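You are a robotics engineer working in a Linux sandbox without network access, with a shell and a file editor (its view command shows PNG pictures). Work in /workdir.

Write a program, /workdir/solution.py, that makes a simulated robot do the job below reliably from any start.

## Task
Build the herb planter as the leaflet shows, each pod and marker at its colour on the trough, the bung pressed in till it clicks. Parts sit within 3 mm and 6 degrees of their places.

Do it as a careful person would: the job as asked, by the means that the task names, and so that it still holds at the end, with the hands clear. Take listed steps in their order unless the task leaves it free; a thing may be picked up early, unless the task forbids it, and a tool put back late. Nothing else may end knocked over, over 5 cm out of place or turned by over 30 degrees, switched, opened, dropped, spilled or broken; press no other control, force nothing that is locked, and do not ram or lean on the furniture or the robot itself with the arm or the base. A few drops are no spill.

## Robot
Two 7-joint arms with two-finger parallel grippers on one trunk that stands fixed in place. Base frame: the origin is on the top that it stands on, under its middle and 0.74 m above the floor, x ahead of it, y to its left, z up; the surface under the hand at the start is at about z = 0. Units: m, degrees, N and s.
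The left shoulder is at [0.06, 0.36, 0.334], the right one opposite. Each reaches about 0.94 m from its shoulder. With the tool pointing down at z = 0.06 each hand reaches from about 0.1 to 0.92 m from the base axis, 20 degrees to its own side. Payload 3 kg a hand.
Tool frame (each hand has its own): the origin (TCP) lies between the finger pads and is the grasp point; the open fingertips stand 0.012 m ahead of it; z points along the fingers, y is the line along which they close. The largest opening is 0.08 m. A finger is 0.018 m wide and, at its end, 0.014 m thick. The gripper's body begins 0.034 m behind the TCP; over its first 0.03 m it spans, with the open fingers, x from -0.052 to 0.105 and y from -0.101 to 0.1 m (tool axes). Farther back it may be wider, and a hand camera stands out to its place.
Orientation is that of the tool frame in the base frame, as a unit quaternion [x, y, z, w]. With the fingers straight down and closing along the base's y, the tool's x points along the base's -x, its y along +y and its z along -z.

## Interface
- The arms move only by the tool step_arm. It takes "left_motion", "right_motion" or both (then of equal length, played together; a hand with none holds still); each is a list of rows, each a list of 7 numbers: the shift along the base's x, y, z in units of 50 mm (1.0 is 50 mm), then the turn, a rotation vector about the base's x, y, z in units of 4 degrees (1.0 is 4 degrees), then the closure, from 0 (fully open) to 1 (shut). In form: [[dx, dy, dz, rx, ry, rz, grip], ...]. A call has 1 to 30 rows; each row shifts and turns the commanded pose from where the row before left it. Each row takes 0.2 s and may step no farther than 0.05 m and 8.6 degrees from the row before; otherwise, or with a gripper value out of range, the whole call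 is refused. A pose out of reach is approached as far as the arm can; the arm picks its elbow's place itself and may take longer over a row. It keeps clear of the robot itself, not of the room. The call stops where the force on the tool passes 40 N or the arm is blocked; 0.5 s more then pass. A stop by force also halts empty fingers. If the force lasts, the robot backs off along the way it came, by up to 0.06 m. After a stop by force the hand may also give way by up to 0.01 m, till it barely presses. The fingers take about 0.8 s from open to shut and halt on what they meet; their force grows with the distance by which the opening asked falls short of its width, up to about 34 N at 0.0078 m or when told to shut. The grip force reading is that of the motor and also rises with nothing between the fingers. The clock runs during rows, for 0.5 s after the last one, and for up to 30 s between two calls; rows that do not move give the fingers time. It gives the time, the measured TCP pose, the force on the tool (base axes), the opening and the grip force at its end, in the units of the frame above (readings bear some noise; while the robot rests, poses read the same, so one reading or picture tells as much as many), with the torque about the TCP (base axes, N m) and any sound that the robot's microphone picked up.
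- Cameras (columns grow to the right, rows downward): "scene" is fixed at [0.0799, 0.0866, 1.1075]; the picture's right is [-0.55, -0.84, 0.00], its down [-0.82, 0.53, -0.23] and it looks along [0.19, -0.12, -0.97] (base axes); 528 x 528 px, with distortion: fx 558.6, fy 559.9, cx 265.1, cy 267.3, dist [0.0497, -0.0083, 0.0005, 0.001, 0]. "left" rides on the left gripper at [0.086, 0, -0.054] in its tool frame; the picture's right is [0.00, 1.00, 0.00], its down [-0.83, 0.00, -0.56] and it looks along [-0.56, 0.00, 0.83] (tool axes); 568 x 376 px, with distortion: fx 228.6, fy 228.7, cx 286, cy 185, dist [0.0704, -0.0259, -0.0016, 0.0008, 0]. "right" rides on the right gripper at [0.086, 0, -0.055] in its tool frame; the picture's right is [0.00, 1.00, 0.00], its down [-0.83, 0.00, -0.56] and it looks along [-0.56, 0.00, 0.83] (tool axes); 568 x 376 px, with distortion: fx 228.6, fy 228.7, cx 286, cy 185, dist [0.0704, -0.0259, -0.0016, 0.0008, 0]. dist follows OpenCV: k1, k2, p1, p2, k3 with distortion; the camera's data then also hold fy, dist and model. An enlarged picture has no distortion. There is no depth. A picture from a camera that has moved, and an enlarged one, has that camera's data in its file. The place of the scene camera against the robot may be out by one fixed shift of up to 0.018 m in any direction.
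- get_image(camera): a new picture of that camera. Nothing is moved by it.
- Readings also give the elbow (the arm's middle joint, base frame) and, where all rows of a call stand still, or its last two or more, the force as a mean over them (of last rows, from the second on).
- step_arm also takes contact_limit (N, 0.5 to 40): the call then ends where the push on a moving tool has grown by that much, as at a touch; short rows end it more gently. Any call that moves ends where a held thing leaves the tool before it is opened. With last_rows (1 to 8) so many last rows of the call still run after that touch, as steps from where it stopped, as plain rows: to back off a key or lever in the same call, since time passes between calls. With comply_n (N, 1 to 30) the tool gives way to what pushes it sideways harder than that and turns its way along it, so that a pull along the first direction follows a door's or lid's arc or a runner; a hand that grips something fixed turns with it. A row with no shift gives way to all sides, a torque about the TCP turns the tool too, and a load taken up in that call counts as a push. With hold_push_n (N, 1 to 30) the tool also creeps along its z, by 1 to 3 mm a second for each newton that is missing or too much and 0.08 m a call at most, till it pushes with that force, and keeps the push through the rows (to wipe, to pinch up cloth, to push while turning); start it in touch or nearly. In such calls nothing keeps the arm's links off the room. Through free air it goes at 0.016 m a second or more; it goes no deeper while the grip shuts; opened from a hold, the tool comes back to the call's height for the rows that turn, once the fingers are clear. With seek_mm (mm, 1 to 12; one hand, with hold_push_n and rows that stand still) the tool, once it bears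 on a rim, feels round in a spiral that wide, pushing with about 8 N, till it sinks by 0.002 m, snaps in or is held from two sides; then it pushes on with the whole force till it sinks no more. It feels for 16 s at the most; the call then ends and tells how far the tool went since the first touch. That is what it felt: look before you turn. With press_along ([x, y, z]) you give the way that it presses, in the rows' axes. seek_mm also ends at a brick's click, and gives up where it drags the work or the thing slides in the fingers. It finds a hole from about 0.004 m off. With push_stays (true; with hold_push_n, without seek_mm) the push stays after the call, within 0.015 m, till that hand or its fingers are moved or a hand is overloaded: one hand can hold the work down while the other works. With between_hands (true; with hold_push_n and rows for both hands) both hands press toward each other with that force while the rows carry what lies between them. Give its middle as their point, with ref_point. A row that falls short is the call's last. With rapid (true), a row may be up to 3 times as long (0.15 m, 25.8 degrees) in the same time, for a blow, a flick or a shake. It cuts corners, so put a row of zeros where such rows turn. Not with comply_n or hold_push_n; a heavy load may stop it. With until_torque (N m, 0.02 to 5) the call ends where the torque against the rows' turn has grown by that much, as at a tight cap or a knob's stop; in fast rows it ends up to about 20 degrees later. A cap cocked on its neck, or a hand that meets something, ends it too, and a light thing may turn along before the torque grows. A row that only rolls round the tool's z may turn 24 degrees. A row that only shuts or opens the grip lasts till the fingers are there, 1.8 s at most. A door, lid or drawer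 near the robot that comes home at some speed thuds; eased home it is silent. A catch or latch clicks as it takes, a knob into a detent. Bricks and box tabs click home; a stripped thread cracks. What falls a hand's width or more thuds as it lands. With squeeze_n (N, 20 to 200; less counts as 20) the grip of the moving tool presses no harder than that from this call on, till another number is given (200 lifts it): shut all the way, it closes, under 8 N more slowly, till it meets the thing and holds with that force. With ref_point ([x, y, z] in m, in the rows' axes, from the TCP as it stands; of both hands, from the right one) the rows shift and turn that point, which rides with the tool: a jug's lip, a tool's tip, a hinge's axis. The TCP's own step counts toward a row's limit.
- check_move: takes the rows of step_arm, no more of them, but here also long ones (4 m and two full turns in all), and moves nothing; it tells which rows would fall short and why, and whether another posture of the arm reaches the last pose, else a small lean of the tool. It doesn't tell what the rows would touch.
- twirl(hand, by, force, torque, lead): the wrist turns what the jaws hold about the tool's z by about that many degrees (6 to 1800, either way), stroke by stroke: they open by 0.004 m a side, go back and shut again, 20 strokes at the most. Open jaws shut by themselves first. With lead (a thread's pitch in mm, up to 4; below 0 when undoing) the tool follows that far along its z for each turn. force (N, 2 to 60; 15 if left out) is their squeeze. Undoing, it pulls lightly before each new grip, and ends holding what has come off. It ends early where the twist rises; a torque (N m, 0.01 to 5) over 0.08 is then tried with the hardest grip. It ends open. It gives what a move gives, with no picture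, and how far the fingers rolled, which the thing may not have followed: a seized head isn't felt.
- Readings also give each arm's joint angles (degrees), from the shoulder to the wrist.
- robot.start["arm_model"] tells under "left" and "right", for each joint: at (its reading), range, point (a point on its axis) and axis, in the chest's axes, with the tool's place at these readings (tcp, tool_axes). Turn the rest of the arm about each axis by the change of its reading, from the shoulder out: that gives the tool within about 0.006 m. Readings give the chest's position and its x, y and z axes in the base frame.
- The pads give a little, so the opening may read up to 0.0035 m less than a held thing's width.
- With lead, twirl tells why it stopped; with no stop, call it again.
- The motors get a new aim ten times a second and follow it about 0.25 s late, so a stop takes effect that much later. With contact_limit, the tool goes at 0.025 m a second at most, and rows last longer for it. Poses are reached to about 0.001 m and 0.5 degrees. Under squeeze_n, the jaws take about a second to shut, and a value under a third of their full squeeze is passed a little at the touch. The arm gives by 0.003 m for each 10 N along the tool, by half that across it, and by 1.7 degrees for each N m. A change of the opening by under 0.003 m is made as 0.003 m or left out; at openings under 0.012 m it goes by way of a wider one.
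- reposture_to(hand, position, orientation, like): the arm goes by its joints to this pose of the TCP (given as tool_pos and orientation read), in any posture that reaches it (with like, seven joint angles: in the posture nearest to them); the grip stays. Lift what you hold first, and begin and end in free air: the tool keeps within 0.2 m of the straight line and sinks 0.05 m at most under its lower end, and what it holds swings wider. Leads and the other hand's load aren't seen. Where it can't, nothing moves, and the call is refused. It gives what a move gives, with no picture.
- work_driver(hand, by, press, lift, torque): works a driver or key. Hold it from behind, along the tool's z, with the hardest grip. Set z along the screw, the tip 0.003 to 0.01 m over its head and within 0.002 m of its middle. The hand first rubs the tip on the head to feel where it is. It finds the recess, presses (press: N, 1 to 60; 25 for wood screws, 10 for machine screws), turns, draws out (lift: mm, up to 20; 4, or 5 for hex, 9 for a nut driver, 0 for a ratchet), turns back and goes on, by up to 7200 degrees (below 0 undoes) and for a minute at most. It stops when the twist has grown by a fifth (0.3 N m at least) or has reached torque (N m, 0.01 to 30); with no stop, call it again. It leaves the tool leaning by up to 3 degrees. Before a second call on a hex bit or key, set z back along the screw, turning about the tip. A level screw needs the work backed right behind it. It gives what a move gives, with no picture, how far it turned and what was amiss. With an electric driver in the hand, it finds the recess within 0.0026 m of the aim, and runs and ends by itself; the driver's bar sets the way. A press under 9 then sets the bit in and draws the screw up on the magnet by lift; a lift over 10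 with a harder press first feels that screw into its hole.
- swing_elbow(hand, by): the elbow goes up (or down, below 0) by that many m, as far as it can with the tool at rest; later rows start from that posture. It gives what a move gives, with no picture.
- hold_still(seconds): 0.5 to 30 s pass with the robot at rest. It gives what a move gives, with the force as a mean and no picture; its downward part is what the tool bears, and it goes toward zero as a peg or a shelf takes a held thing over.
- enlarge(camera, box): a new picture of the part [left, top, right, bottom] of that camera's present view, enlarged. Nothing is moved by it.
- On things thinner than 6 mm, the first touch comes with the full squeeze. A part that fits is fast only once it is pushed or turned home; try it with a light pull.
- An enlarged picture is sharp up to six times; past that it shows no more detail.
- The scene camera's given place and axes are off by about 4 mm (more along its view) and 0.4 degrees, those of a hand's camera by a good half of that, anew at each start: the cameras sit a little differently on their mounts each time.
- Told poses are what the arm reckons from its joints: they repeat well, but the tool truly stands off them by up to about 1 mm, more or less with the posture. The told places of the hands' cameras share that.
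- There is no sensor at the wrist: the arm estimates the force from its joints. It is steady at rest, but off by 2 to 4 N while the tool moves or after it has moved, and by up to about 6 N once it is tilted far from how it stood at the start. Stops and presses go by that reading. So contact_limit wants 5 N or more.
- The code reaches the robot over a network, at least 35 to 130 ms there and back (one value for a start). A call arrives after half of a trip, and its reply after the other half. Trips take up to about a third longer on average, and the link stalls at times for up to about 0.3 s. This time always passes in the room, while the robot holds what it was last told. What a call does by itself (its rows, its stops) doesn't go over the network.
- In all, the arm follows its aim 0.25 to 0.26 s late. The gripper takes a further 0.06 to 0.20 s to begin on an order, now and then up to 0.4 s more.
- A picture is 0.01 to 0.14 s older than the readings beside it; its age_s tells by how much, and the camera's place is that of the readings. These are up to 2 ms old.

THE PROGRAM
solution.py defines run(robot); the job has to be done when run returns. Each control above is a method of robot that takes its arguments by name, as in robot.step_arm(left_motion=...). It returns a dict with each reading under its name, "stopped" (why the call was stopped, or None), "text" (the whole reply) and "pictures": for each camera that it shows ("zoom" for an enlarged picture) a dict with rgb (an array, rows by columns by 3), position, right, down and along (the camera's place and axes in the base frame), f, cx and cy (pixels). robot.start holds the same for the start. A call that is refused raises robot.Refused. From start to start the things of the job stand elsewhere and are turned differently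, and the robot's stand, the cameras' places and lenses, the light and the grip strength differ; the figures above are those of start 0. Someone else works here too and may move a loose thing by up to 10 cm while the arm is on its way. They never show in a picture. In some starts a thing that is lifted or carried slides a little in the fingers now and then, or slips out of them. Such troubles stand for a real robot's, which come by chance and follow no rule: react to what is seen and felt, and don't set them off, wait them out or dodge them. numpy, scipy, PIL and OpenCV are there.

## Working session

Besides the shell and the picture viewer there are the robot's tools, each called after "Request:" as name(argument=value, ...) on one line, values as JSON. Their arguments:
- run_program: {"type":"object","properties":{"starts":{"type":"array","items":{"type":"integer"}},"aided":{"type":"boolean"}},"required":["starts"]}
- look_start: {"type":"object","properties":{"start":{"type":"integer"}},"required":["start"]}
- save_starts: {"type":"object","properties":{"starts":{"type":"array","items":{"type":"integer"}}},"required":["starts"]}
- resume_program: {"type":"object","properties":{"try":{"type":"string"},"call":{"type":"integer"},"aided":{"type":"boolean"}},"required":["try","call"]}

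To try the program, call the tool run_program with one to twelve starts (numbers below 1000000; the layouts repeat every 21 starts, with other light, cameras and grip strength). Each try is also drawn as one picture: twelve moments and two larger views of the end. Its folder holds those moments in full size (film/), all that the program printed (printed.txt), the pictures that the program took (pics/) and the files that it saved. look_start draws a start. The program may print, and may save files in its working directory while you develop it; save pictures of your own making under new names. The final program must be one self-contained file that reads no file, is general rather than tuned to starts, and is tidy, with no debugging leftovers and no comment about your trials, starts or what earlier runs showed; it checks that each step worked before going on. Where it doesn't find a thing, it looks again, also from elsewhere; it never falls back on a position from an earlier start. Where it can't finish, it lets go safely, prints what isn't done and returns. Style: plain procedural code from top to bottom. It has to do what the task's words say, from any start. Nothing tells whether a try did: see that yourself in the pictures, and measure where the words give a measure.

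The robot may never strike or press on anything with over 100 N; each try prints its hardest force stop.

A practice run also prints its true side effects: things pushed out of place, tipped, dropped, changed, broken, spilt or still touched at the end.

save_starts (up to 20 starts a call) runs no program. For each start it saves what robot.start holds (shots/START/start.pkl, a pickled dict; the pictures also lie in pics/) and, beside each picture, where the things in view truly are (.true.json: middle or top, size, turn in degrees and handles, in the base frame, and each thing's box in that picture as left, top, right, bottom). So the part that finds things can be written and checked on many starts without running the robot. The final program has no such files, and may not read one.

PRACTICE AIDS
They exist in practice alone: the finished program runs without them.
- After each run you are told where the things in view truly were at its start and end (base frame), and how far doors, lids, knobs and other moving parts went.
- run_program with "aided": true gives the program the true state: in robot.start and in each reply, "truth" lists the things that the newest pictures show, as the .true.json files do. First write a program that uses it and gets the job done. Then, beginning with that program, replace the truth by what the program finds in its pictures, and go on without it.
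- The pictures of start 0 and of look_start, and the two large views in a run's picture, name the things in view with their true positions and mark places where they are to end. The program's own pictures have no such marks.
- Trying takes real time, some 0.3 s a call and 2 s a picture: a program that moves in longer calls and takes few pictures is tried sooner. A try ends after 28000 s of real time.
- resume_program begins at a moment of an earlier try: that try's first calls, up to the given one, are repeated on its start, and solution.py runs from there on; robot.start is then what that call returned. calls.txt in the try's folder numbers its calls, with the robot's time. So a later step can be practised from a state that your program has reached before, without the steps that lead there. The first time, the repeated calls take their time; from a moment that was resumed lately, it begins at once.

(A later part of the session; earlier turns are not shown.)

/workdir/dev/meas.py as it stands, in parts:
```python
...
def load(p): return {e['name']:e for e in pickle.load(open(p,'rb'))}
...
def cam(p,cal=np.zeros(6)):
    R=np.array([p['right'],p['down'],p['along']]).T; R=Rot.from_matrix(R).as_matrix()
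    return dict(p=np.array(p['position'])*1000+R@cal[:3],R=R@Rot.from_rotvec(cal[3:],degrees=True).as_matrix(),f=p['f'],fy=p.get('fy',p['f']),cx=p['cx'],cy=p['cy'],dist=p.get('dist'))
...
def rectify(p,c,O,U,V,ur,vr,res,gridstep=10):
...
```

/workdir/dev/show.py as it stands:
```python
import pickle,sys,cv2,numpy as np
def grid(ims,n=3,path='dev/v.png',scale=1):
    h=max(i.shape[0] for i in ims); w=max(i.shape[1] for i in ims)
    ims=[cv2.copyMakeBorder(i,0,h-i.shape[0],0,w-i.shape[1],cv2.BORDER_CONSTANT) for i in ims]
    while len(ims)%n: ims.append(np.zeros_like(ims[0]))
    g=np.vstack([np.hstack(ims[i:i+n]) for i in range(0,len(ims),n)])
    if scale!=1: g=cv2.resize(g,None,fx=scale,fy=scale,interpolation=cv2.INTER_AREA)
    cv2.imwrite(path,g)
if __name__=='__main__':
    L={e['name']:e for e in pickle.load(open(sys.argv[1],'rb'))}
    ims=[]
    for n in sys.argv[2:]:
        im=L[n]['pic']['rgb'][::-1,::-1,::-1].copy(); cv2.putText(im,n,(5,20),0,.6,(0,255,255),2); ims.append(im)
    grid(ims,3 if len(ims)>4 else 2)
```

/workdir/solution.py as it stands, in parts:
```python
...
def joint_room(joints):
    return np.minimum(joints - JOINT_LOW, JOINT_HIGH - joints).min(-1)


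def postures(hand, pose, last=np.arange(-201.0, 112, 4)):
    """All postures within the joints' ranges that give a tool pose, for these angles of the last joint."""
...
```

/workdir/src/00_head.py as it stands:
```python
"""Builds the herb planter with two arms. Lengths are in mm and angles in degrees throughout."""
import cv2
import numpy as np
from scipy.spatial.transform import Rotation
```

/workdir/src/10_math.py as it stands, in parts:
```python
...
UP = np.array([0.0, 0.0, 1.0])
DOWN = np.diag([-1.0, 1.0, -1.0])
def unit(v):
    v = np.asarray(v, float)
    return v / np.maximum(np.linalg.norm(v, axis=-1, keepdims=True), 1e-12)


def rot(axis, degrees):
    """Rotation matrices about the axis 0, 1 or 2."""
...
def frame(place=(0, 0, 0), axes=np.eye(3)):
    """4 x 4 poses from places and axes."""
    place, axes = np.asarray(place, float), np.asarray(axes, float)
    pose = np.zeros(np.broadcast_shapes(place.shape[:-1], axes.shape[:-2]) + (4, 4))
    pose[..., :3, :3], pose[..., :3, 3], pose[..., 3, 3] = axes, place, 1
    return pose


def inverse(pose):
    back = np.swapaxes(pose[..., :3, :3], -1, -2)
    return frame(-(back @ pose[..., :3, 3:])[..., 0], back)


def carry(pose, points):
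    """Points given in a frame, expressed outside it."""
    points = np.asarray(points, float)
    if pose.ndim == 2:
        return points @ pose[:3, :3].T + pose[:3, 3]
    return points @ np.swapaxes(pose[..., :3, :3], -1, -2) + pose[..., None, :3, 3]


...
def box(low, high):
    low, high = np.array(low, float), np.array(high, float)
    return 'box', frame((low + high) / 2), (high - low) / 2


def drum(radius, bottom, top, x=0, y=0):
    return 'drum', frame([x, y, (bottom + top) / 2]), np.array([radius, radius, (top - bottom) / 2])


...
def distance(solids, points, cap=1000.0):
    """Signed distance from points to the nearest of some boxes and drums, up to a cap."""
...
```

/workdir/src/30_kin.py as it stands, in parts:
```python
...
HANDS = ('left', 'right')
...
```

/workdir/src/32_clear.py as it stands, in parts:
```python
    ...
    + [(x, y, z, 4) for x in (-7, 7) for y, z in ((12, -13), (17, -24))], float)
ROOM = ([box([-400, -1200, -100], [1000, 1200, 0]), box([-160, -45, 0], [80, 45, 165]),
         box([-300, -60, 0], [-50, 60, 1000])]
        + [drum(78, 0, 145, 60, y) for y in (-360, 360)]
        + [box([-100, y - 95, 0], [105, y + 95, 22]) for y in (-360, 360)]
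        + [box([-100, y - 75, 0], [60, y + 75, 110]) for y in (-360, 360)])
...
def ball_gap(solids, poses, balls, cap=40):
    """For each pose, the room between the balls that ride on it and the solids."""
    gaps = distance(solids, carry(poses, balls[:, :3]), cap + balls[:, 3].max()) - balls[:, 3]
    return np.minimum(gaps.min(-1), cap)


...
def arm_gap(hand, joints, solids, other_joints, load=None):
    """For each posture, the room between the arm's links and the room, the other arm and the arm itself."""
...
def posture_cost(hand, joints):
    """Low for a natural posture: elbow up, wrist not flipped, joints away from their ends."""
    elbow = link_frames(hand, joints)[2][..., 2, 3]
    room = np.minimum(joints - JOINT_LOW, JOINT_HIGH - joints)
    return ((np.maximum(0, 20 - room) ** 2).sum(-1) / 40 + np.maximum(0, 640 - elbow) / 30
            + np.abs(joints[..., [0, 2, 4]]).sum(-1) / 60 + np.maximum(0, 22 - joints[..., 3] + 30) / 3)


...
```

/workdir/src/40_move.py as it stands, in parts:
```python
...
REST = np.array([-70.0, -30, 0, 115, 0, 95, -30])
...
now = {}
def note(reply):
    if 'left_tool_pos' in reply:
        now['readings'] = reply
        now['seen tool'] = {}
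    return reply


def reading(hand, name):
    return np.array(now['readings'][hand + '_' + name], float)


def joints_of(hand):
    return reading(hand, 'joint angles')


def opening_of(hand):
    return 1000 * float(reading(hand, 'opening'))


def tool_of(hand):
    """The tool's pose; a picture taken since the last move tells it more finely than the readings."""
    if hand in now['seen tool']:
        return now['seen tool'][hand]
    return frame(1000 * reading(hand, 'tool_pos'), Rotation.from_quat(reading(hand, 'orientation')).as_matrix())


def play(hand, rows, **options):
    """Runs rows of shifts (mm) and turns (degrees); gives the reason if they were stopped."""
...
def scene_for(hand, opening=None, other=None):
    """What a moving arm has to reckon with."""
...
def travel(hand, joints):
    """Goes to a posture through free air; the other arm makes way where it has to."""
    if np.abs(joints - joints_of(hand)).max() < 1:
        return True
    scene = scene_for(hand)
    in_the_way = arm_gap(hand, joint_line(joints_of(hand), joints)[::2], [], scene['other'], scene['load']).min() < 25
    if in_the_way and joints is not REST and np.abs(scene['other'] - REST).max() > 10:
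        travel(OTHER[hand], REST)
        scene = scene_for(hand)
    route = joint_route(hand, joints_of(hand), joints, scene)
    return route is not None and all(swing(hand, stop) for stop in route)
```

View /workdir/runs/010_start0/film.png

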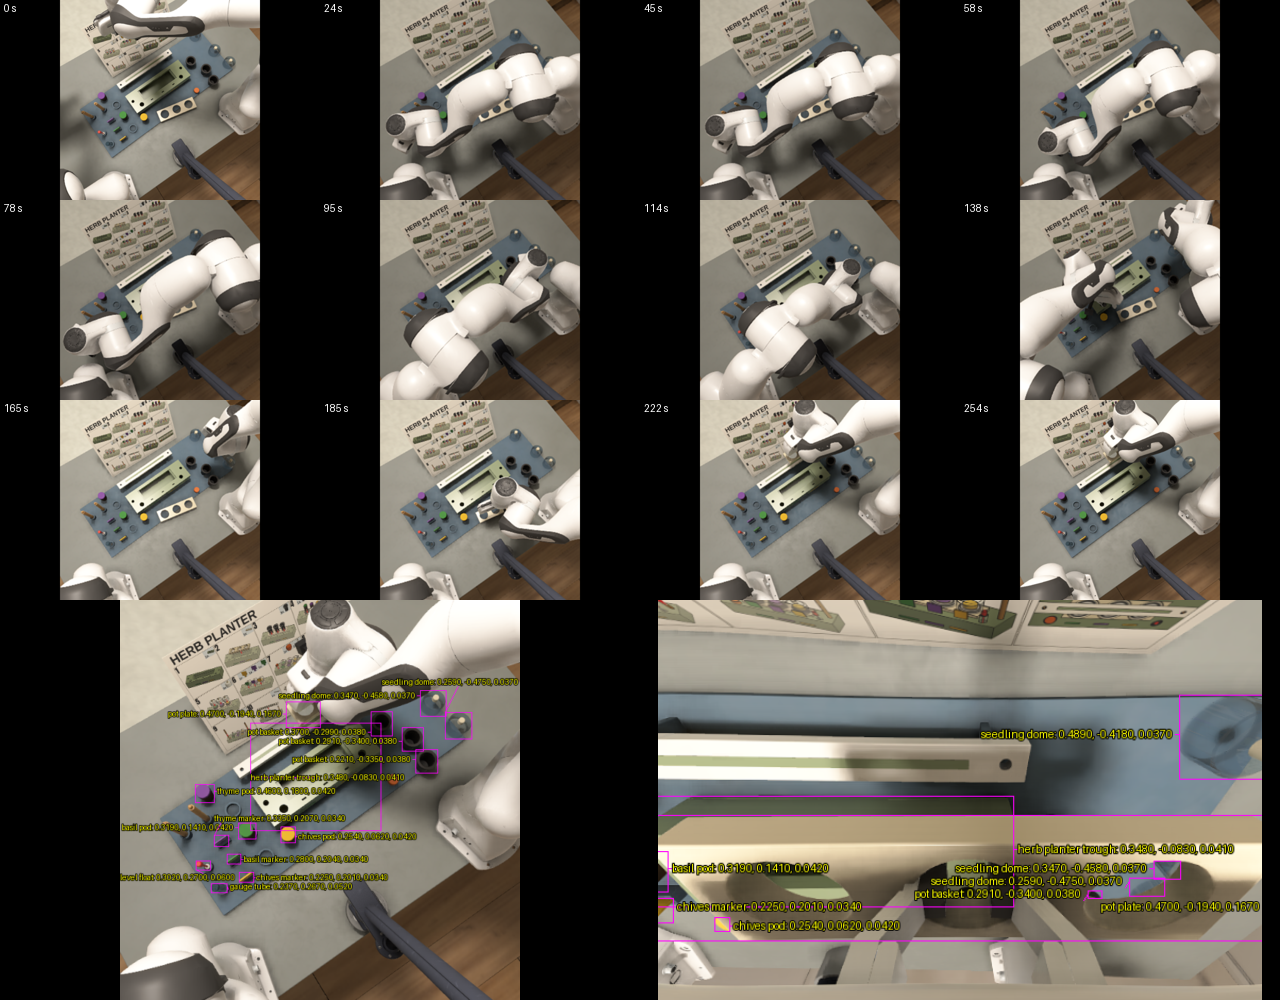

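```bash
cd /workdir; sed -n 55,116p runs/010_start0/calls.txt | tr '\n' ';' | cut -c1-2500; cat > dev/m7.py <<'E'
from meas import *
L=load('runs/010_start0/log.pkl'); cal={'left':np.array([1.5,-1.9,-1.2,-.19,-.14,-.04]),'right':np.zeros(6)}
ims=[]
for n,ur,vr,res in [('float_side0',(-15,15),(-105,12),.22),('tube_side0',(-20,20),(-85,15),.19),('bung_side0',(-22,22),(-30,12),.1),('bung_side1',(-22,22),(-30,12),.1)]:
    e=L[n]; h='left' if e['hand']=='right' else 'right'; O=np.array(e['read'][h+'_tool_pos'])*1000; c=cam(e['pic'],cal[e['hand']])
    d=O-c['p']; d[2]=0; d/=np.linalg.norm(d); print(n,(O-c['p']).round(),e['read'][h+'_opening'])
    ims.append(rectify(e['pic'],c,O,np.cross(d,[0,0,1]),[0,0,1],ur,vr,res))
ims.append(L['mast']['pic']['rgb'][::-1,::-1,::-1].copy())
h=max(i.shape[0] for i in ims)
cv2.imwrite('dev/v.png',np.hstack([cv2.copyMakeBorder(i,0,h-i.shape[0],0,4,0) for i in ims]))
E
python3 dev/m7.py
```

```text
55 114.4 s step_arm;56 116.4 s step_arm;57 118.2 s step_arm;58 120.1 s step_arm;59 122.1 s step_arm;60 129.2 s step_arm;61 129.9 s step_arm;62 132.9 s step_arm;63 135.3 s step_arm;64 135.3 s enlarge;65 138.5 s reposture_to;66 141.2 s reposture_to;67 143.5 s reposture_to;68 145.0 s reposture_to;69 147.3 s reposture_to;70 149.3 s reposture_to;71 152.8 s reposture_to;72 155.6 s reposture_to;73 155.7 s enlarge;74 156.8 s reposture_to;75 156.9 s enlarge;76 159.8 s reposture_to;77 162.1 s reposture_to;78 163.6 s step_arm;79 165.4 s step_arm;80 168.7 s step_arm;81 170.6 s step_arm;82 174.5 s reposture_to;83 176.5 s step_arm;84 178.5 s step_arm;85 182.9 s step_arm;86 184.9 s step_arm;87 185.0 s enlarge;88 187.8 s reposture_to;89 190.7 s reposture_to;90 190.8 s enlarge;91 191.8 s reposture_to;92 191.9 s enlarge;93 194.8 s reposture_to;94 197.6 s reposture_to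;95 199.4 s step_arm;96 201.6 s step_arm;97 208.3 s step_arm;98 210.4 s step_arm;99 215.8 s reposture_to;100 222.2 s step_arm;101 224.0 s step_arm;102 226.6 s step_arm;103 228.4 s step_arm;104 228.4 s enlarge;105 231.8 s reposture_to;106 234.8 s reposture_to;107 234.9 s enlarge;108 235.9 s reposture_to;109 236.0 s enlarge;110 238.9 s reposture_to;111 242.3 s reposture_to;112 243.9 s step_arm;113 245.7 s step_arm;114 252.0 s step_arm;115 253.8 s step_arm;
float_side0 [  -3. -331.   47.] 0.0122
tube_side0 [  -3. -332.   37.] 0.0192
bung_side0 [ -1. 329.   9.] 0.027
bung_side1 [ -0. 329.  80.] 0.027
```

View /workdir/dev/v.png

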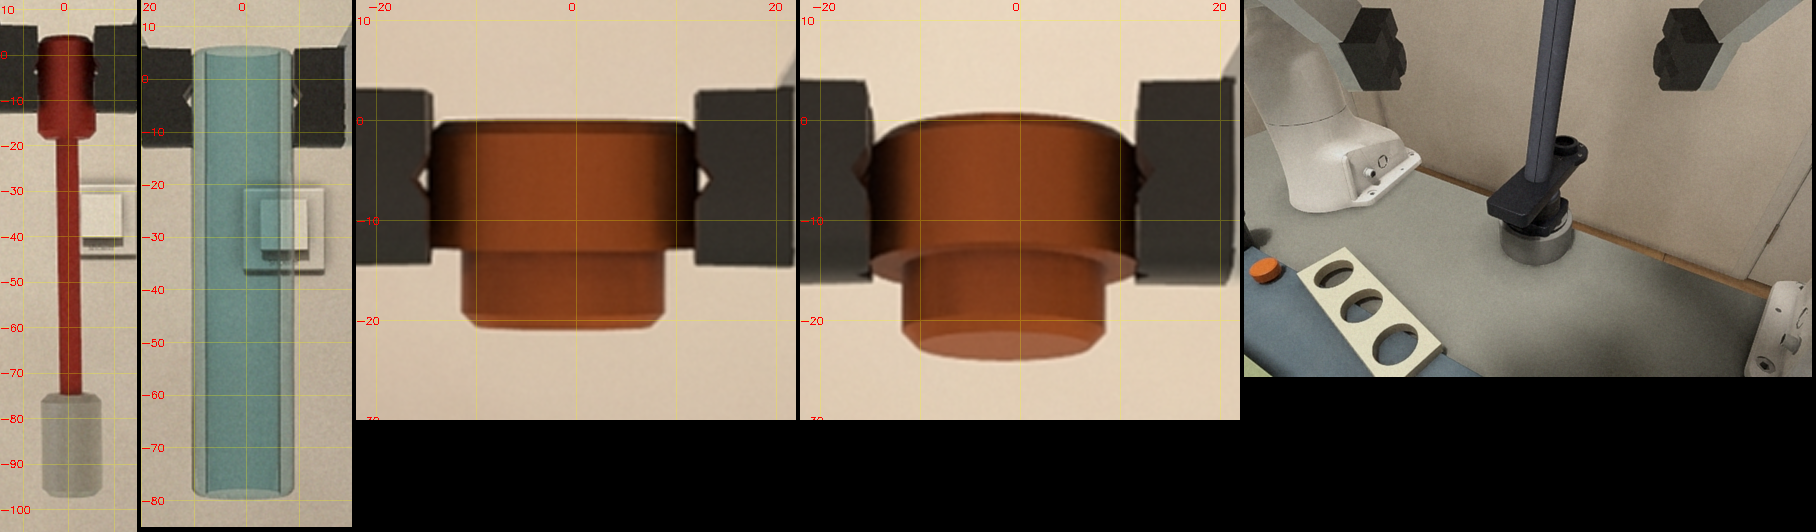

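```bash
cd /workdir; cat > dev/t2.py <<'E'
import pickle
for f in ['00_head','10_math','30_kin']: exec(open(f'src/{f}.py').read())
for h in HANDS:
    A=[]
    for s in range(20):
        r=pickle.load(open(f'shots/{s}/start.pkl','rb')); p=r['pictures'][h]
        T=frame(np.array(r[h+'_tool_pos'])*1000,Rotation.from_quat(r[h+'_orientation']).as_matrix())
        M=inverse(T)@frame(p['position']*1000,np.array([p['right'],p['down'],p['along']]).T)
        A.append(np.r_[M[:3,3],Rotation.from_matrix(M[:3,:3]).as_euler('ZYX',degrees=True),p['cx'],p['cy'],p['fy'],p['dist'][:2]])
    print(h,np.mean(A,0).round(3),np.std(A,0).round(3))
E
python3 dev/t2.py
```

```text
left [ 8.5430e+01 -7.5000e-02 -5.4599e+01  8.9997e+01 -4.0000e-03 -3.4193e+01
  2.8600e+02  1.8500e+02  2.2870e+02  7.0000e-02 -2.6000e-02] [0.774 0.602 0.129 0.062 0.063 0.053 0.    0.    0.    0.    0.   ]
right [ 8.5645e+01  1.8500e-01 -5.3695e+01  9.0004e+01 -9.0000e-03 -3.4195e+01
  2.8600e+02  1.8500e+02  2.2870e+02  7.0000e-02 -2.6000e-02] [0.574 0.737 0.191 0.051 0.057 0.053 0.    0.    0.    0.    0.   ]
```

```bash
cd /workdir; cat > dev/t2.py <<'E'
import pickle
for f in ['00_head','10_math','30_kin']: exec(open(f'src/{f}.py').read())
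for run in ['004_start0','005_start0','010_start0']:
  for h in HANDS:
    A=[]
    for e in pickle.load(open(f'runs/{run}/log.pkl','rb')):
        if e['hand']!=h: continue
        r=e['read']; p=e['pic']
        T=frame(np.array(r[h+'_tool_pos'])*1000,Rotation.from_quat(r[h+'_orientation']).as_matrix())
        M=inverse(T)@frame(p['position']*1000,np.array([p['right'],p['down'],p['along']]).T)
        A.append(np.r_[M[:3,3],Rotation.from_matrix(M[:3,:3]).as_euler('ZYX',degrees=True)])
    if A: print(run,h,len(A),np.mean(A,0).round(2),np.std(A,0).round(2))
for s in range(4):
  for h in HANDS:
        r=pickle.load(open(f'shots/{s}/start.pkl','rb')); p=r['pictures'][h]
        T=frame(np.array(r[h+'_tool_pos'])*1000,Rotation.from_quat(r[h+'_orientation']).as_matrix())
        M=inverse(T)@frame(p['position']*1000,np.array([p['right'],p['down'],p['along']]).T); print(s,h,M[:3,3].round(2))
E
python3 dev/t2.py
```

```text
004_start0 left 40 [ 85.5    0.51 -54.53  90.03   0.   -34.18] [0.78 0.38 0.16 0.04 0.05 0.07]
005_start0 left 15 [ 8.563e+01  6.900e-01 -5.487e+01  8.997e+01 -4.000e-02 -3.418e+01] [0.53 0.17 0.22 0.06 0.05 0.06]
005_start0 right 10 [ 8.517e+01  4.800e-01 -5.347e+01  9.010e+01  9.000e-02 -3.426e+01] [0.3  0.13 0.1  0.05 0.01 0.03]
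010_start0 left 10 [ 8.608e+01  6.600e-01 -5.495e+01  8.996e+01 -5.000e-02 -3.422e+01] [0.32 0.3  0.23 0.04 0.05 0.03]
010_start0 right 7 [ 8.561e+01 -1.800e-01 -5.368e+01  9.003e+01 -2.000e-02 -3.425e+01] [0.49 0.6  0.16 0.05 0.04 0.04]
0 left [ 84.81   0.6  -54.33]
0 right [ 86.2    0.84 -53.8 ]
1 left [ 86.3    0.43 -54.6 ]
1 right [ 86.3   -0.77 -53.6 ]
2 left [ 86.4    0.63 -54.7 ]
2 right [ 86.19  -0.67 -53.97]
3 left [ 84.81   0.35 -54.73]
3 right [ 86.2   0.7 -53.7]
```

```bash
cd /workdir; cat > dev/t2.py <<'E'
import pickle
for f in ['00_head','10_math','30_kin']: exec(open(f'src/{f}.py').read())
for run in ['004_start0','010_start0']:
    for e in pickle.load(open(f'runs/{run}/log.pkl','rb'))[::1 if run[2]=='0' else 2]:
        h=e['hand']; r=e['read']; p=e['pic']
        T=frame(np.array(r[h+'_tool_pos'])*1000,Rotation.from_quat(r[h+'_orientation']).as_matrix())
        M=inverse(T)@frame(p['position']*1000,np.array([p['right'],p['down'],p['along']]).T)
        print(e['name'],h,M[:3,3].round(2),r[h+'_tool_pos'],p['position'],r[h+'_opening'])
E
python3 dev/t2.py | head -32; cat runs/004_start0/pics/004_left.json
```

```text
T0 left [ 84.7    0.74 -54.5 ] [0.3116, -0.0833, 0.291] [ 0.2269 -0.0825  0.3455] 0.0799
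T0_1 left [ 84.6    0.84 -54.5 ] [0.3116, -0.0833, 0.291] [ 0.227  -0.0824  0.3455] 0.0799
T1 left [ 84.67   0.64 -54.9 ] [0.3831, -0.0824, 0.2648] [ 0.3295 -0.0819  0.3503] 0.0799
T1_1 left [ 84.76   0.64 -54.86] [0.3831, -0.0824, 0.2648] [ 0.3294 -0.0819  0.3503] 0.0799
T2 left [ 85.72   1.05 -54.45] [0.3281, -0.0632, 0.2739] [ 0.2685 -0.0018  0.3286] 0.0799
T2_1 left [ 85.72   1.05 -54.45] [0.3281, -0.0632, 0.2739] [ 0.2685 -0.0018  0.3286] 0.0799
T3 left [ 86.43   0.72 -54.33] [0.3482, -0.0549, 0.273] [0.3486 0.0313 0.3277] 0.0799
T3_1 left [ 86.43   0.72 -54.33] [0.3482, -0.0549, 0.273] [0.3486 0.0313 0.3277] 0.0799
T4 left [ 8.692e+01 -3.000e-02 -5.437e+01] [0.343, -0.0881, 0.275] [ 0.3969 -0.034   0.3434] 0.0799
T4_1 left [ 86.99  -0.1  -54.35] [0.343, -0.0881, 0.275] [ 0.3969 -0.0339  0.3434] 0.0799
T5 left [ 86.32   0.59 -54.5 ] [0.3482, -0.1245, 0.27] [ 0.349  -0.0616  0.3504] 0.0799
T5_1 left [ 86.32   0.59 -54.5 ] [0.3482, -0.1245, 0.27] [ 0.349  -0.0616  0.3504] 0.0799
T6 left [ 85.23   0.24 -54.51] [0.3511, -0.0829, 0.2951] [ 0.2773 -0.0827  0.3643] 0.0799
T6_1 left [ 85.23   0.24 -54.51] [0.3511, -0.0829, 0.2951] [ 0.2773 -0.0827  0.3643] 0.0799
T7 left [ 84.73  -0.23 -54.74] [0.3194, -0.1064, 0.2916] [ 0.2545 -0.1613  0.3459] 0.0799
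T7_1 left [ 84.66  -0.15 -54.74] [0.3194, -0.1064, 0.2916] [ 0.2545 -0.1612  0.3459] 0.0799
plate left [ 85.2    0.4  -54.63] [0.2548, -0.1011, 0.1947] [ 0.1864 -0.1007  0.2693] 0.0799
L left [ 85.1    0.73 -54.43] [0.2476, 0.2249, 0.2856] [0.1738 0.2677 0.3397] 0.0799
marker left [ 85.1    0.73 -54.43] [0.2476, 0.2249, 0.2856] [0.1738 0.2677 0.3397] 0.0799
float left [ 85.1    0.73 -54.53] [0.2476, 0.2249, 0.2856] [0.1738 0.2677 0.3398] 0.0799
mast left [ 86.51  -0.1  -54.85] [0.2145, 0.1122, 0.3124] [0.301  0.1625 0.3343] 0.0799
float_own right [ 85.75  -1.04 -53.65] [0.3023, 0.2711, 0.2157] [0.376  0.315  0.2693] 0.0122
float_side0 left [ 85.38   1.   -55.52] [0.3994, 0.1962, 0.3747] [0.4007 0.2899 0.3348] 0.0799
tube_own right [ 8.49e+01 -6.00e-02 -5.36e+01] [0.2366, 0.2678, 0.1987] [0.2791 0.1943 0.2523] 0.0192
tube_side0 left [ 86.16   0.71 -55.11] [0.4004, 0.1966, 0.3852] [0.4014 0.2906 0.3449] 0.0799
bung_own left [ 86.55   0.4  -54.55] [0.2271, -0.2494, 0.1399] [ 0.2699 -0.1745  0.1949] 0.027
bung_side0 right [ 85.9   -0.39 -53.97] [0.4003, -0.2765, 0.4122] [ 0.4007 -0.3692  0.371 ] 0.0363
bung_side1 right [ 86.15   0.31 -53.44] [0.4006, -0.2766, 0.4125] [ 0.4003 -0.369   0.3708] 0.0363
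dome_own right [ 8.502e+01 -2.000e-02 -5.376e+01] [0.358, -0.4517, 0.1743] [ 0.38   -0.5336  0.2284] 0.0004
dome_side0 left [ 86.14   0.92 -54.91] [0.3999, 0.1968, 0.3942] [0.4007 0.2905 0.3535] 0.0459
dome_side1 left [ 86.27   0.71 -54.89] [0.4, 0.1969, 0.3943] [0.4006 0.2907 0.3536] 0.0459
plate_own right [ 86.2    0.81 -53.78] [0.2038, -0.1009, 0.1361] [ 0.1193 -0.0839  0.1899] 0.0cat: runs/004_start0/pics/004_left.json: No such file or directory
```

```bash
cd /workdir; python3 - <<'E'
s=open('src/40_move.py').read()
s=s.replace("""    return frame(1000 * reading(hand, 'tool_pos'), Rotation.from_quat(reading(hand, 'orientation')).as_matrix())
""","""    return frame(1000 * reading(hand, 'tool_pos') + now['tool offset'][hand],
                 Rotation.from_quat(reading(hand, 'orientation')).as_matrix())
""")
s=s.replace("scene['other'], scene['load']).min() < 25","scene['other'], scene['load']).min() < 110")
s+='''

def best_posture(hand, poses, costs=None):
    """The handiest free posture that gives one of these tool poses, or None."""
    scene = scene_for(hand, other=REST)
    poses = np.array(poses)
    costs = np.zeros(len(poses)) if costs is None else np.array(costs, float)
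    free = ball_gap(scene['solids'], poses, scene['balls']) > 17
    options = [(postures(hand, pose, np.arange(-197.0, 108, 8)), cost) for pose, cost in zip(poses[free], costs[free])]
    if not options:
        return None
    joints = np.concatenate([found for found, _ in options])
    costs = np.concatenate([np.full(len(found), cost) for found, cost in options])
    costs = costs + posture_cost(hand, joints) + np.abs(joints - joints_of(hand)).max(-1) / 60
    joints = joints[np.argsort(costs)][:400]
    joints = joints[joint_room(joints) > 4]
    if not len(joints):
        return None
    joints = joints[arm_gap(hand, joints, scene['solids'], REST, scene['load']) > 17]
    return joints[0] if len(joints) else None
'''
open('src/40_move.py','w').write(s)
s=open('src/32_clear.py').read()
s=s.replace("""box([-160, -45, 0], [80, 45, 165]),
         box([-300, -60, 0], [-50, 60, 1000])]""","""box([-160, -35, 90], [82, 35, 150]),
         drum(52, 0, 100), box([-400, -35, 100], [30, 35, 450]), box([-400, -50, 450], [-40, 50, 1100])]""")
open('src/32_clear.py','w').write(s)
E
cat > src/50_cam.py <<'E'
# ---------------------------------------------------------------- taking pictures

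MOUNT = {hand: frame([85.65, 0, height], rot(2, 90) @ rot(0, -34.2)) for hand, height in (('left', -54.6), ('right', -53.7))}


def camera_of(view):
    return view['told'] @ now['camera fix'][view['hand']]


def project(view, points, camera=None):
    local = carry(inverse(camera_of(view) if camera is None else camera), points)
    return view['centre'] + view['f'] * local[..., :2] / np.maximum(local[..., 2:], 1e-3)


def rays(view, pixels):
    flat = (np.asarray(pixels, float) - view['centre']) / view['f']
    return unit(np.concatenate([flat, np.ones(flat.shape[:-1] + (1,))], -1) @ camera_of(view)[:3, :3].T)


def in_picture(view, pixels, border=2):
    return ((pixels > border) & (pixels < np.array(view['rgb'].shape[1::-1]) - 1 - border)).all(-1)


def make_view(hand, picture, opening):
    axes = Rotation.from_matrix(np.array([picture['right'], picture['down'], picture['along']]).T).as_matrix()
    told = frame(1000 * np.array(picture['position']), axes)
    return {'hand': hand, 'told': told, 'tool': told @ inverse(MOUNT[hand]), 'opening': opening, 'f': picture['f'],
            'centre': np.array([picture['cx'], picture['cy']]), 'rgb': np.asarray(picture['rgb'])}


def photograph(hand, window):
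    """An enlarged picture of a window (left, top, right, bottom) of a hand's camera."""
    picture = now['robot'].enlarge(camera=hand, box=[float(v) for v in window])['pictures']['zoom']
    view = make_view(hand, picture, opening_of(hand))
    now['seen tool'][hand] = view['tool']
    now['tool offset'][hand] = view['tool'][:3, 3] - 1000 * reading(hand, 'tool_pos')
    return view


def close_up(hand, points, spare=8):
    """A picture that just takes in these points, with some mm to spare."""
    lens = now['robot'].start['pictures'][hand]
    size = np.array(lens['rgb'].shape[1::-1], float)
    local = carry(inverse(tool_of(hand) @ MOUNT[hand] @ now['camera fix'][hand]), points)
    flat = np.clip(local[:, :2] / np.maximum(local[:, 2:], 10), -1.3, 1.3)
    square = (flat ** 2).sum(1, keepdims=True)
    pixels = [lens['cx'], lens['cy']] + lens['f'] * flat * (1 + lens['dist'][0] * square + lens['dist'][1] * square ** 2)
    low, high = np.clip(pixels.min(0), 0, size), np.clip(pixels.max(0), 0, size)
    extent = high - low + 2 * spare * lens['f'] / max(np.median(local[:, 2]), 60)
    half = size / 2 * np.clip((extent / size).max(), 1 / 6, 1)
    middle = np.clip((low + high) / 2, half, size - half)
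    return photograph(hand, np.concatenate([np.maximum(middle - half, 0), np.minimum(middle + half, size)]))


def wide_views(hand):
    """Two pictures that cover all that a hand's camera sees beyond its fingers."""
    height, width = now['robot'].start['pictures'][hand]['rgb'].shape[:2]
    return [photograph(hand, [left, 0, left + width * 2 // 3, height * 2 // 3]) for left in (0, width - width * 2 // 3)]


def aim_camera(hand, target, bearing, slant, reach, leeway=25):
    """Brings a hand's camera to look at a point: toward a bearing, slanting from the vertical, from a distance."""
    poses, costs = [], []
    for swerve in np.arange(-leeway, leeway + 1, 12.5 if leeway < 60 else 20):
        for lean, back in ((0, 0), (-10, 0), (10, 0), (0, 50), (-10, 50), (20, 50)):
            sight = rot(2, bearing + swerve) @ rot(1, -slant - lean) @ -UP
            axes = rot(2, bearing + swerve) @ rot(1, 21 - slant - lean) @ DOWN
            poses.append(frame(target - (reach + back) * sight - axes @ MOUNT[hand][:3, 3], axes))
            costs.append(3 * abs(swerve) / leeway + abs(lean) / 5 + back / 20)
    joints = best_posture(hand, poses, costs)
    if joints is None or not travel(hand, joints):
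        return False
    play(hand, [np.zeros(6)])
    return True
E
cat > dev/e6.py <<'E'
import pickle
def solids_around(p): return ROOM+[box([140,-600,0],[520,400,110]),box([320,80,0],[460,400,185]),box([520,-450,0],[800,300,200]),box([570,-450,0],[800,300,320])]
def run(robot):
    now.update(robot=robot,closure={'left':0,'right':0},held={'left':None,'right':None}); note(robot.start)
    now['camera fix']={h:np.eye(4) for h in HANDS}; now['tool offset']={h:np.zeros(3) for h in HANDS}
    V=[]
    T=np.array([x for x in robot.start['truth'] if 'trough' in x['name']][0]['centre'])*1000
    truth=robot.start['truth']
    travel('right',REST)
    for h,tgt,b,s,d in [('left',[330,-90,30],0,5,470),('left',T+[20,0,0],0,42,340),('left',T+[0,150,0],-90,12,400),('left',T+[-30,170,0],180,15,390),
                        ('right',T+[-30,-170,0],180,15,390),('right',T+[0,-150,0],90,12,400),('right',T+[0,-170,0],0,25,390)]:
        ok=aim_camera(h,np.array(tgt,float),b,s,d); print(h,ok,joints_of(h),tool_of(h)[:3,3].round(),now['readings']['t'])
        V.append(wide_views(h))
    pickle.dump((V,truth),open('survey.pkl','wb'))
E
cat src/00_head.py src/10_math.py src/3[02]*.py src/40_move.py src/50_cam.py dev/e6.py > solution.py
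```

```text
(no output)
```

Request:
run_program(starts=[9], aided=true)

```text
start 9: the program ran to its end; ended at 36 s after 31 calls; force stops 0; side effects: none; picture: runs/011_start9/film.png
truly, at the start (base frame, m): herb planter trough middle [0.362, -0.175, 0.041], turned -89.0 degrees; pot plate middle [0.248, -0.177, 0.018], turned -89.0 degrees; pot basket middle [0.181, -0.42, 0.022], turned -41.0 degrees; seedling dome middle [0.284, -0.525, 0.037], turned -95.0 degrees; basil pod middle [0.341, 0.05, 0.042], turned -89.0 degrees; basil marker middle [0.305, 0.114, 0.034], turned -89.0 degrees; pot basket middle [0.351, -0.409, 0.038], turned -129.0 degrees; seedling dome middle [0.366, -0.547, 0.037], turned -8.0 degrees; thyme pod middle [0.469, 0.028, 0.042], turned 80.0 degrees; thyme marker middle [0.36, 0.115, 0.034], turned -89.0 degrees; pot basket middle [0.456, -0.409, 0.038], turned -89.0 degrees; seedling dome middle [0.515, -0.523, 0.037], turned 16.0 degrees; chives pod middle [0.17, -0.035, 0.016], turned -92.0 degrees; chives marker middle [0.25, 0.114, 0.034], turned -89.0 degrees; gauge tube middle [0.265, 0.179, 0.052], turned -89.0 degrees; level float middle [0.33, 0.18, 0.06], turned -89.0 degrees
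truly, at the end (base frame, m): herb planter trough middle [0.362, -0.175, 0.041], turned -89.0 degrees; pot plate middle [0.248, -0.177, 0.018], turned -89.0 degrees; pot basket middle [0.181, -0.42, 0.022], turned -41.0 degrees; seedling dome middle [0.284, -0.525, 0.037], turned -95.0 degrees; basil pod middle [0.341, 0.05, 0.042], turned -89.0 degrees; basil marker middle [0.305, 0.114, 0.034], turned -89.0 degrees; pot basket middle [0.351, -0.409, 0.038], turned -129.0 degrees; seedling dome middle [0.366, -0.547, 0.037], turned -8.0 degrees; thyme pod middle [0.469, 0.028, 0.042], turned 80.0 degrees; thyme marker middle [0.36, 0.115, 0.034], turned -89.0 degrees; pot basket middle [0.456, -0.409, 0.038], turned -89.0 degrees; seedling dome middle [0.515, -0.523, 0.037], turned 16.0 degrees; chives pod middle [0.17, -0.035, 0.016], turned -92.0 degrees; chives marker middle [0.25, 0.114, 0.034], turned -89.0 degrees; gauge tube middle [0.265, 0.179, 0.052], turned -89.0 degrees; level float middle [0.33, 0.18, 0.06], turned -89.0 degrees
left True [ 26.2   2.1  26.2 101.9  11.8  86.1  50.5] [356. -90. 422.] 6.7
left True [ 18.3  10.2  58.3 122.  -37.   53.4  98.6] [ 255. -176.  274.] 9.6
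left True [ 28.3  -8.9  23.9 121.7  -2.2  73.4 -37.2] [363. -19. 365.] 14.5
left True [  49.2  -16.7    3.4  134.4   -4.6   58.7 -125.4] [354.  -5. 354.] 18.3
right True [  -3.5  -34.3    5.2  148.4    3.1   69.9 -180.3] [ 408. -345.  347.] 28.5
right True [ -4.2 -47.2  12.3 154.    0.2  73.2 -85.8] [ 363. -331.  366.] 32.5
right True [  3.  -47.3   0.  155.1   0.   78.1   2.9] [ 341. -345.  355.] 36.3
```

```bash
cd /workdir; python3 - <<'E'
import pickle,sys,cv2,numpy as np
sys.path.insert(0,'dev'); from show import grid
V,_=pickle.load(open('runs/011_start9/survey.pkl','rb'))
ims=[]
for a,b in V:
    print(a['f'],a['centre'],b['centre'])
    d=int(round(a['centre'][0]-b['centre'][0]))
    ims.append(np.hstack([a['rgb'][:,:d+100],b['rgb'][:,100:]])[::-1,::-1,::-1].copy())
grid(ims[:6],2)
E
```

```text
353.6 [427.7 276.1] [147.2 276.3]
353.6 [427.7 276.1] [147.2 276.3]
353.6 [427.7 276.1] [147.2 276.3]
353.6 [427.7 276.1] [147.2 276.3]
353.6 [427.7 276.1] [147.2 276.3]
353.6 [427.7 276.1] [147.2 276.3]
353.6 [427.7 276.1] [147.2 276.3]
```

View /workdir/dev/v.png

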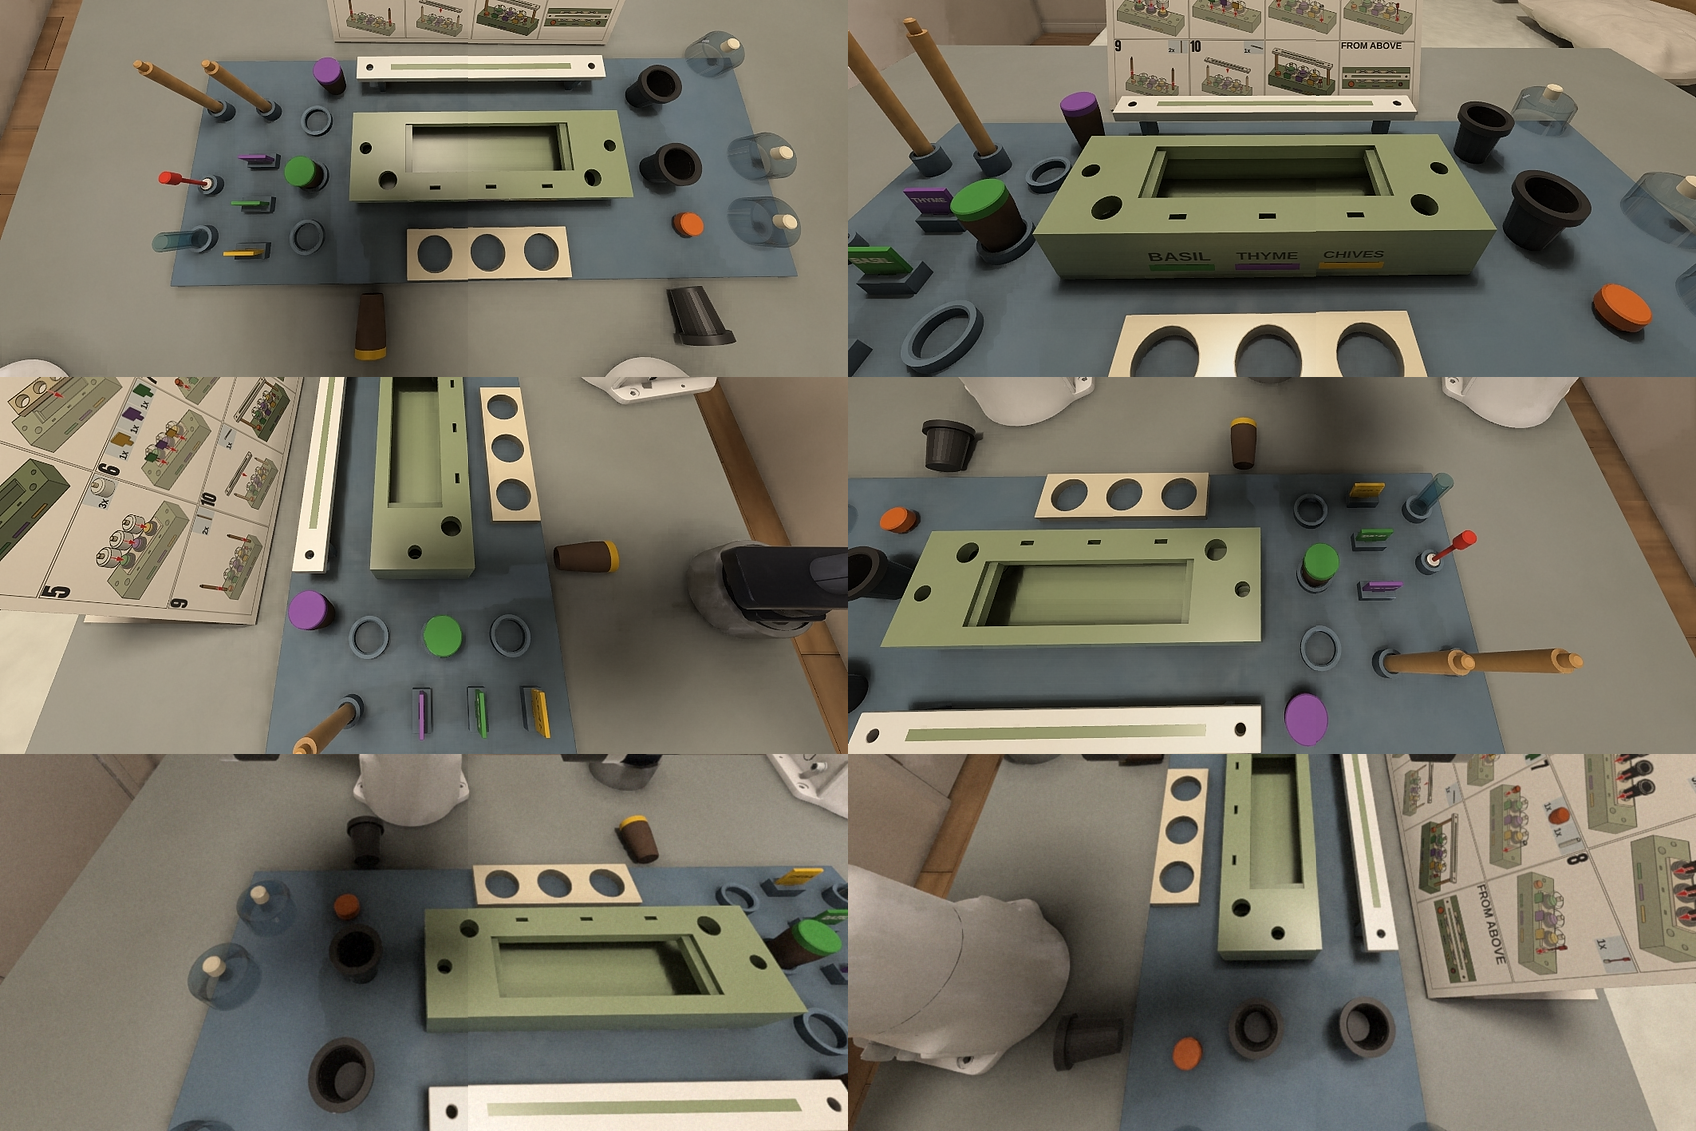

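```bash
cd /workdir; python3 - <<'E'
s=open('dev/e6.py').read()
a=s.index("    for h,tgt"); b=s.index("        ok=aim")
s=s[:a]+"""    for h,tgt,b,s,d in [('left',[330,-90,30],0,5,470),('left',T+[20,0,0],0,42,340),('left',T+[0,60,0],-90,12,400),('left',T+[-30,200,0],180,15,390),
                        ('right',T+[0,-250,0],0,25,400),('right',T+[0,-290,0],70,8,420),('right',T+[0,-40,0],100,30,380),('right',T+[-20,-230,0],180,15,400)]:
"""+s[b:]
s=s.replace("print(h,ok,joints_of(h),tool_of(h)[:3,3].round(),now['readings']['t'])","print(ok,end=' ')")
open('dev/e6.py','w').write(s)
E
cat src/00_head.py src/10_math.py src/3[02]*.py src/40_move.py src/50_cam.py dev/e6.py > solution.py
```

```text
(no output)
```

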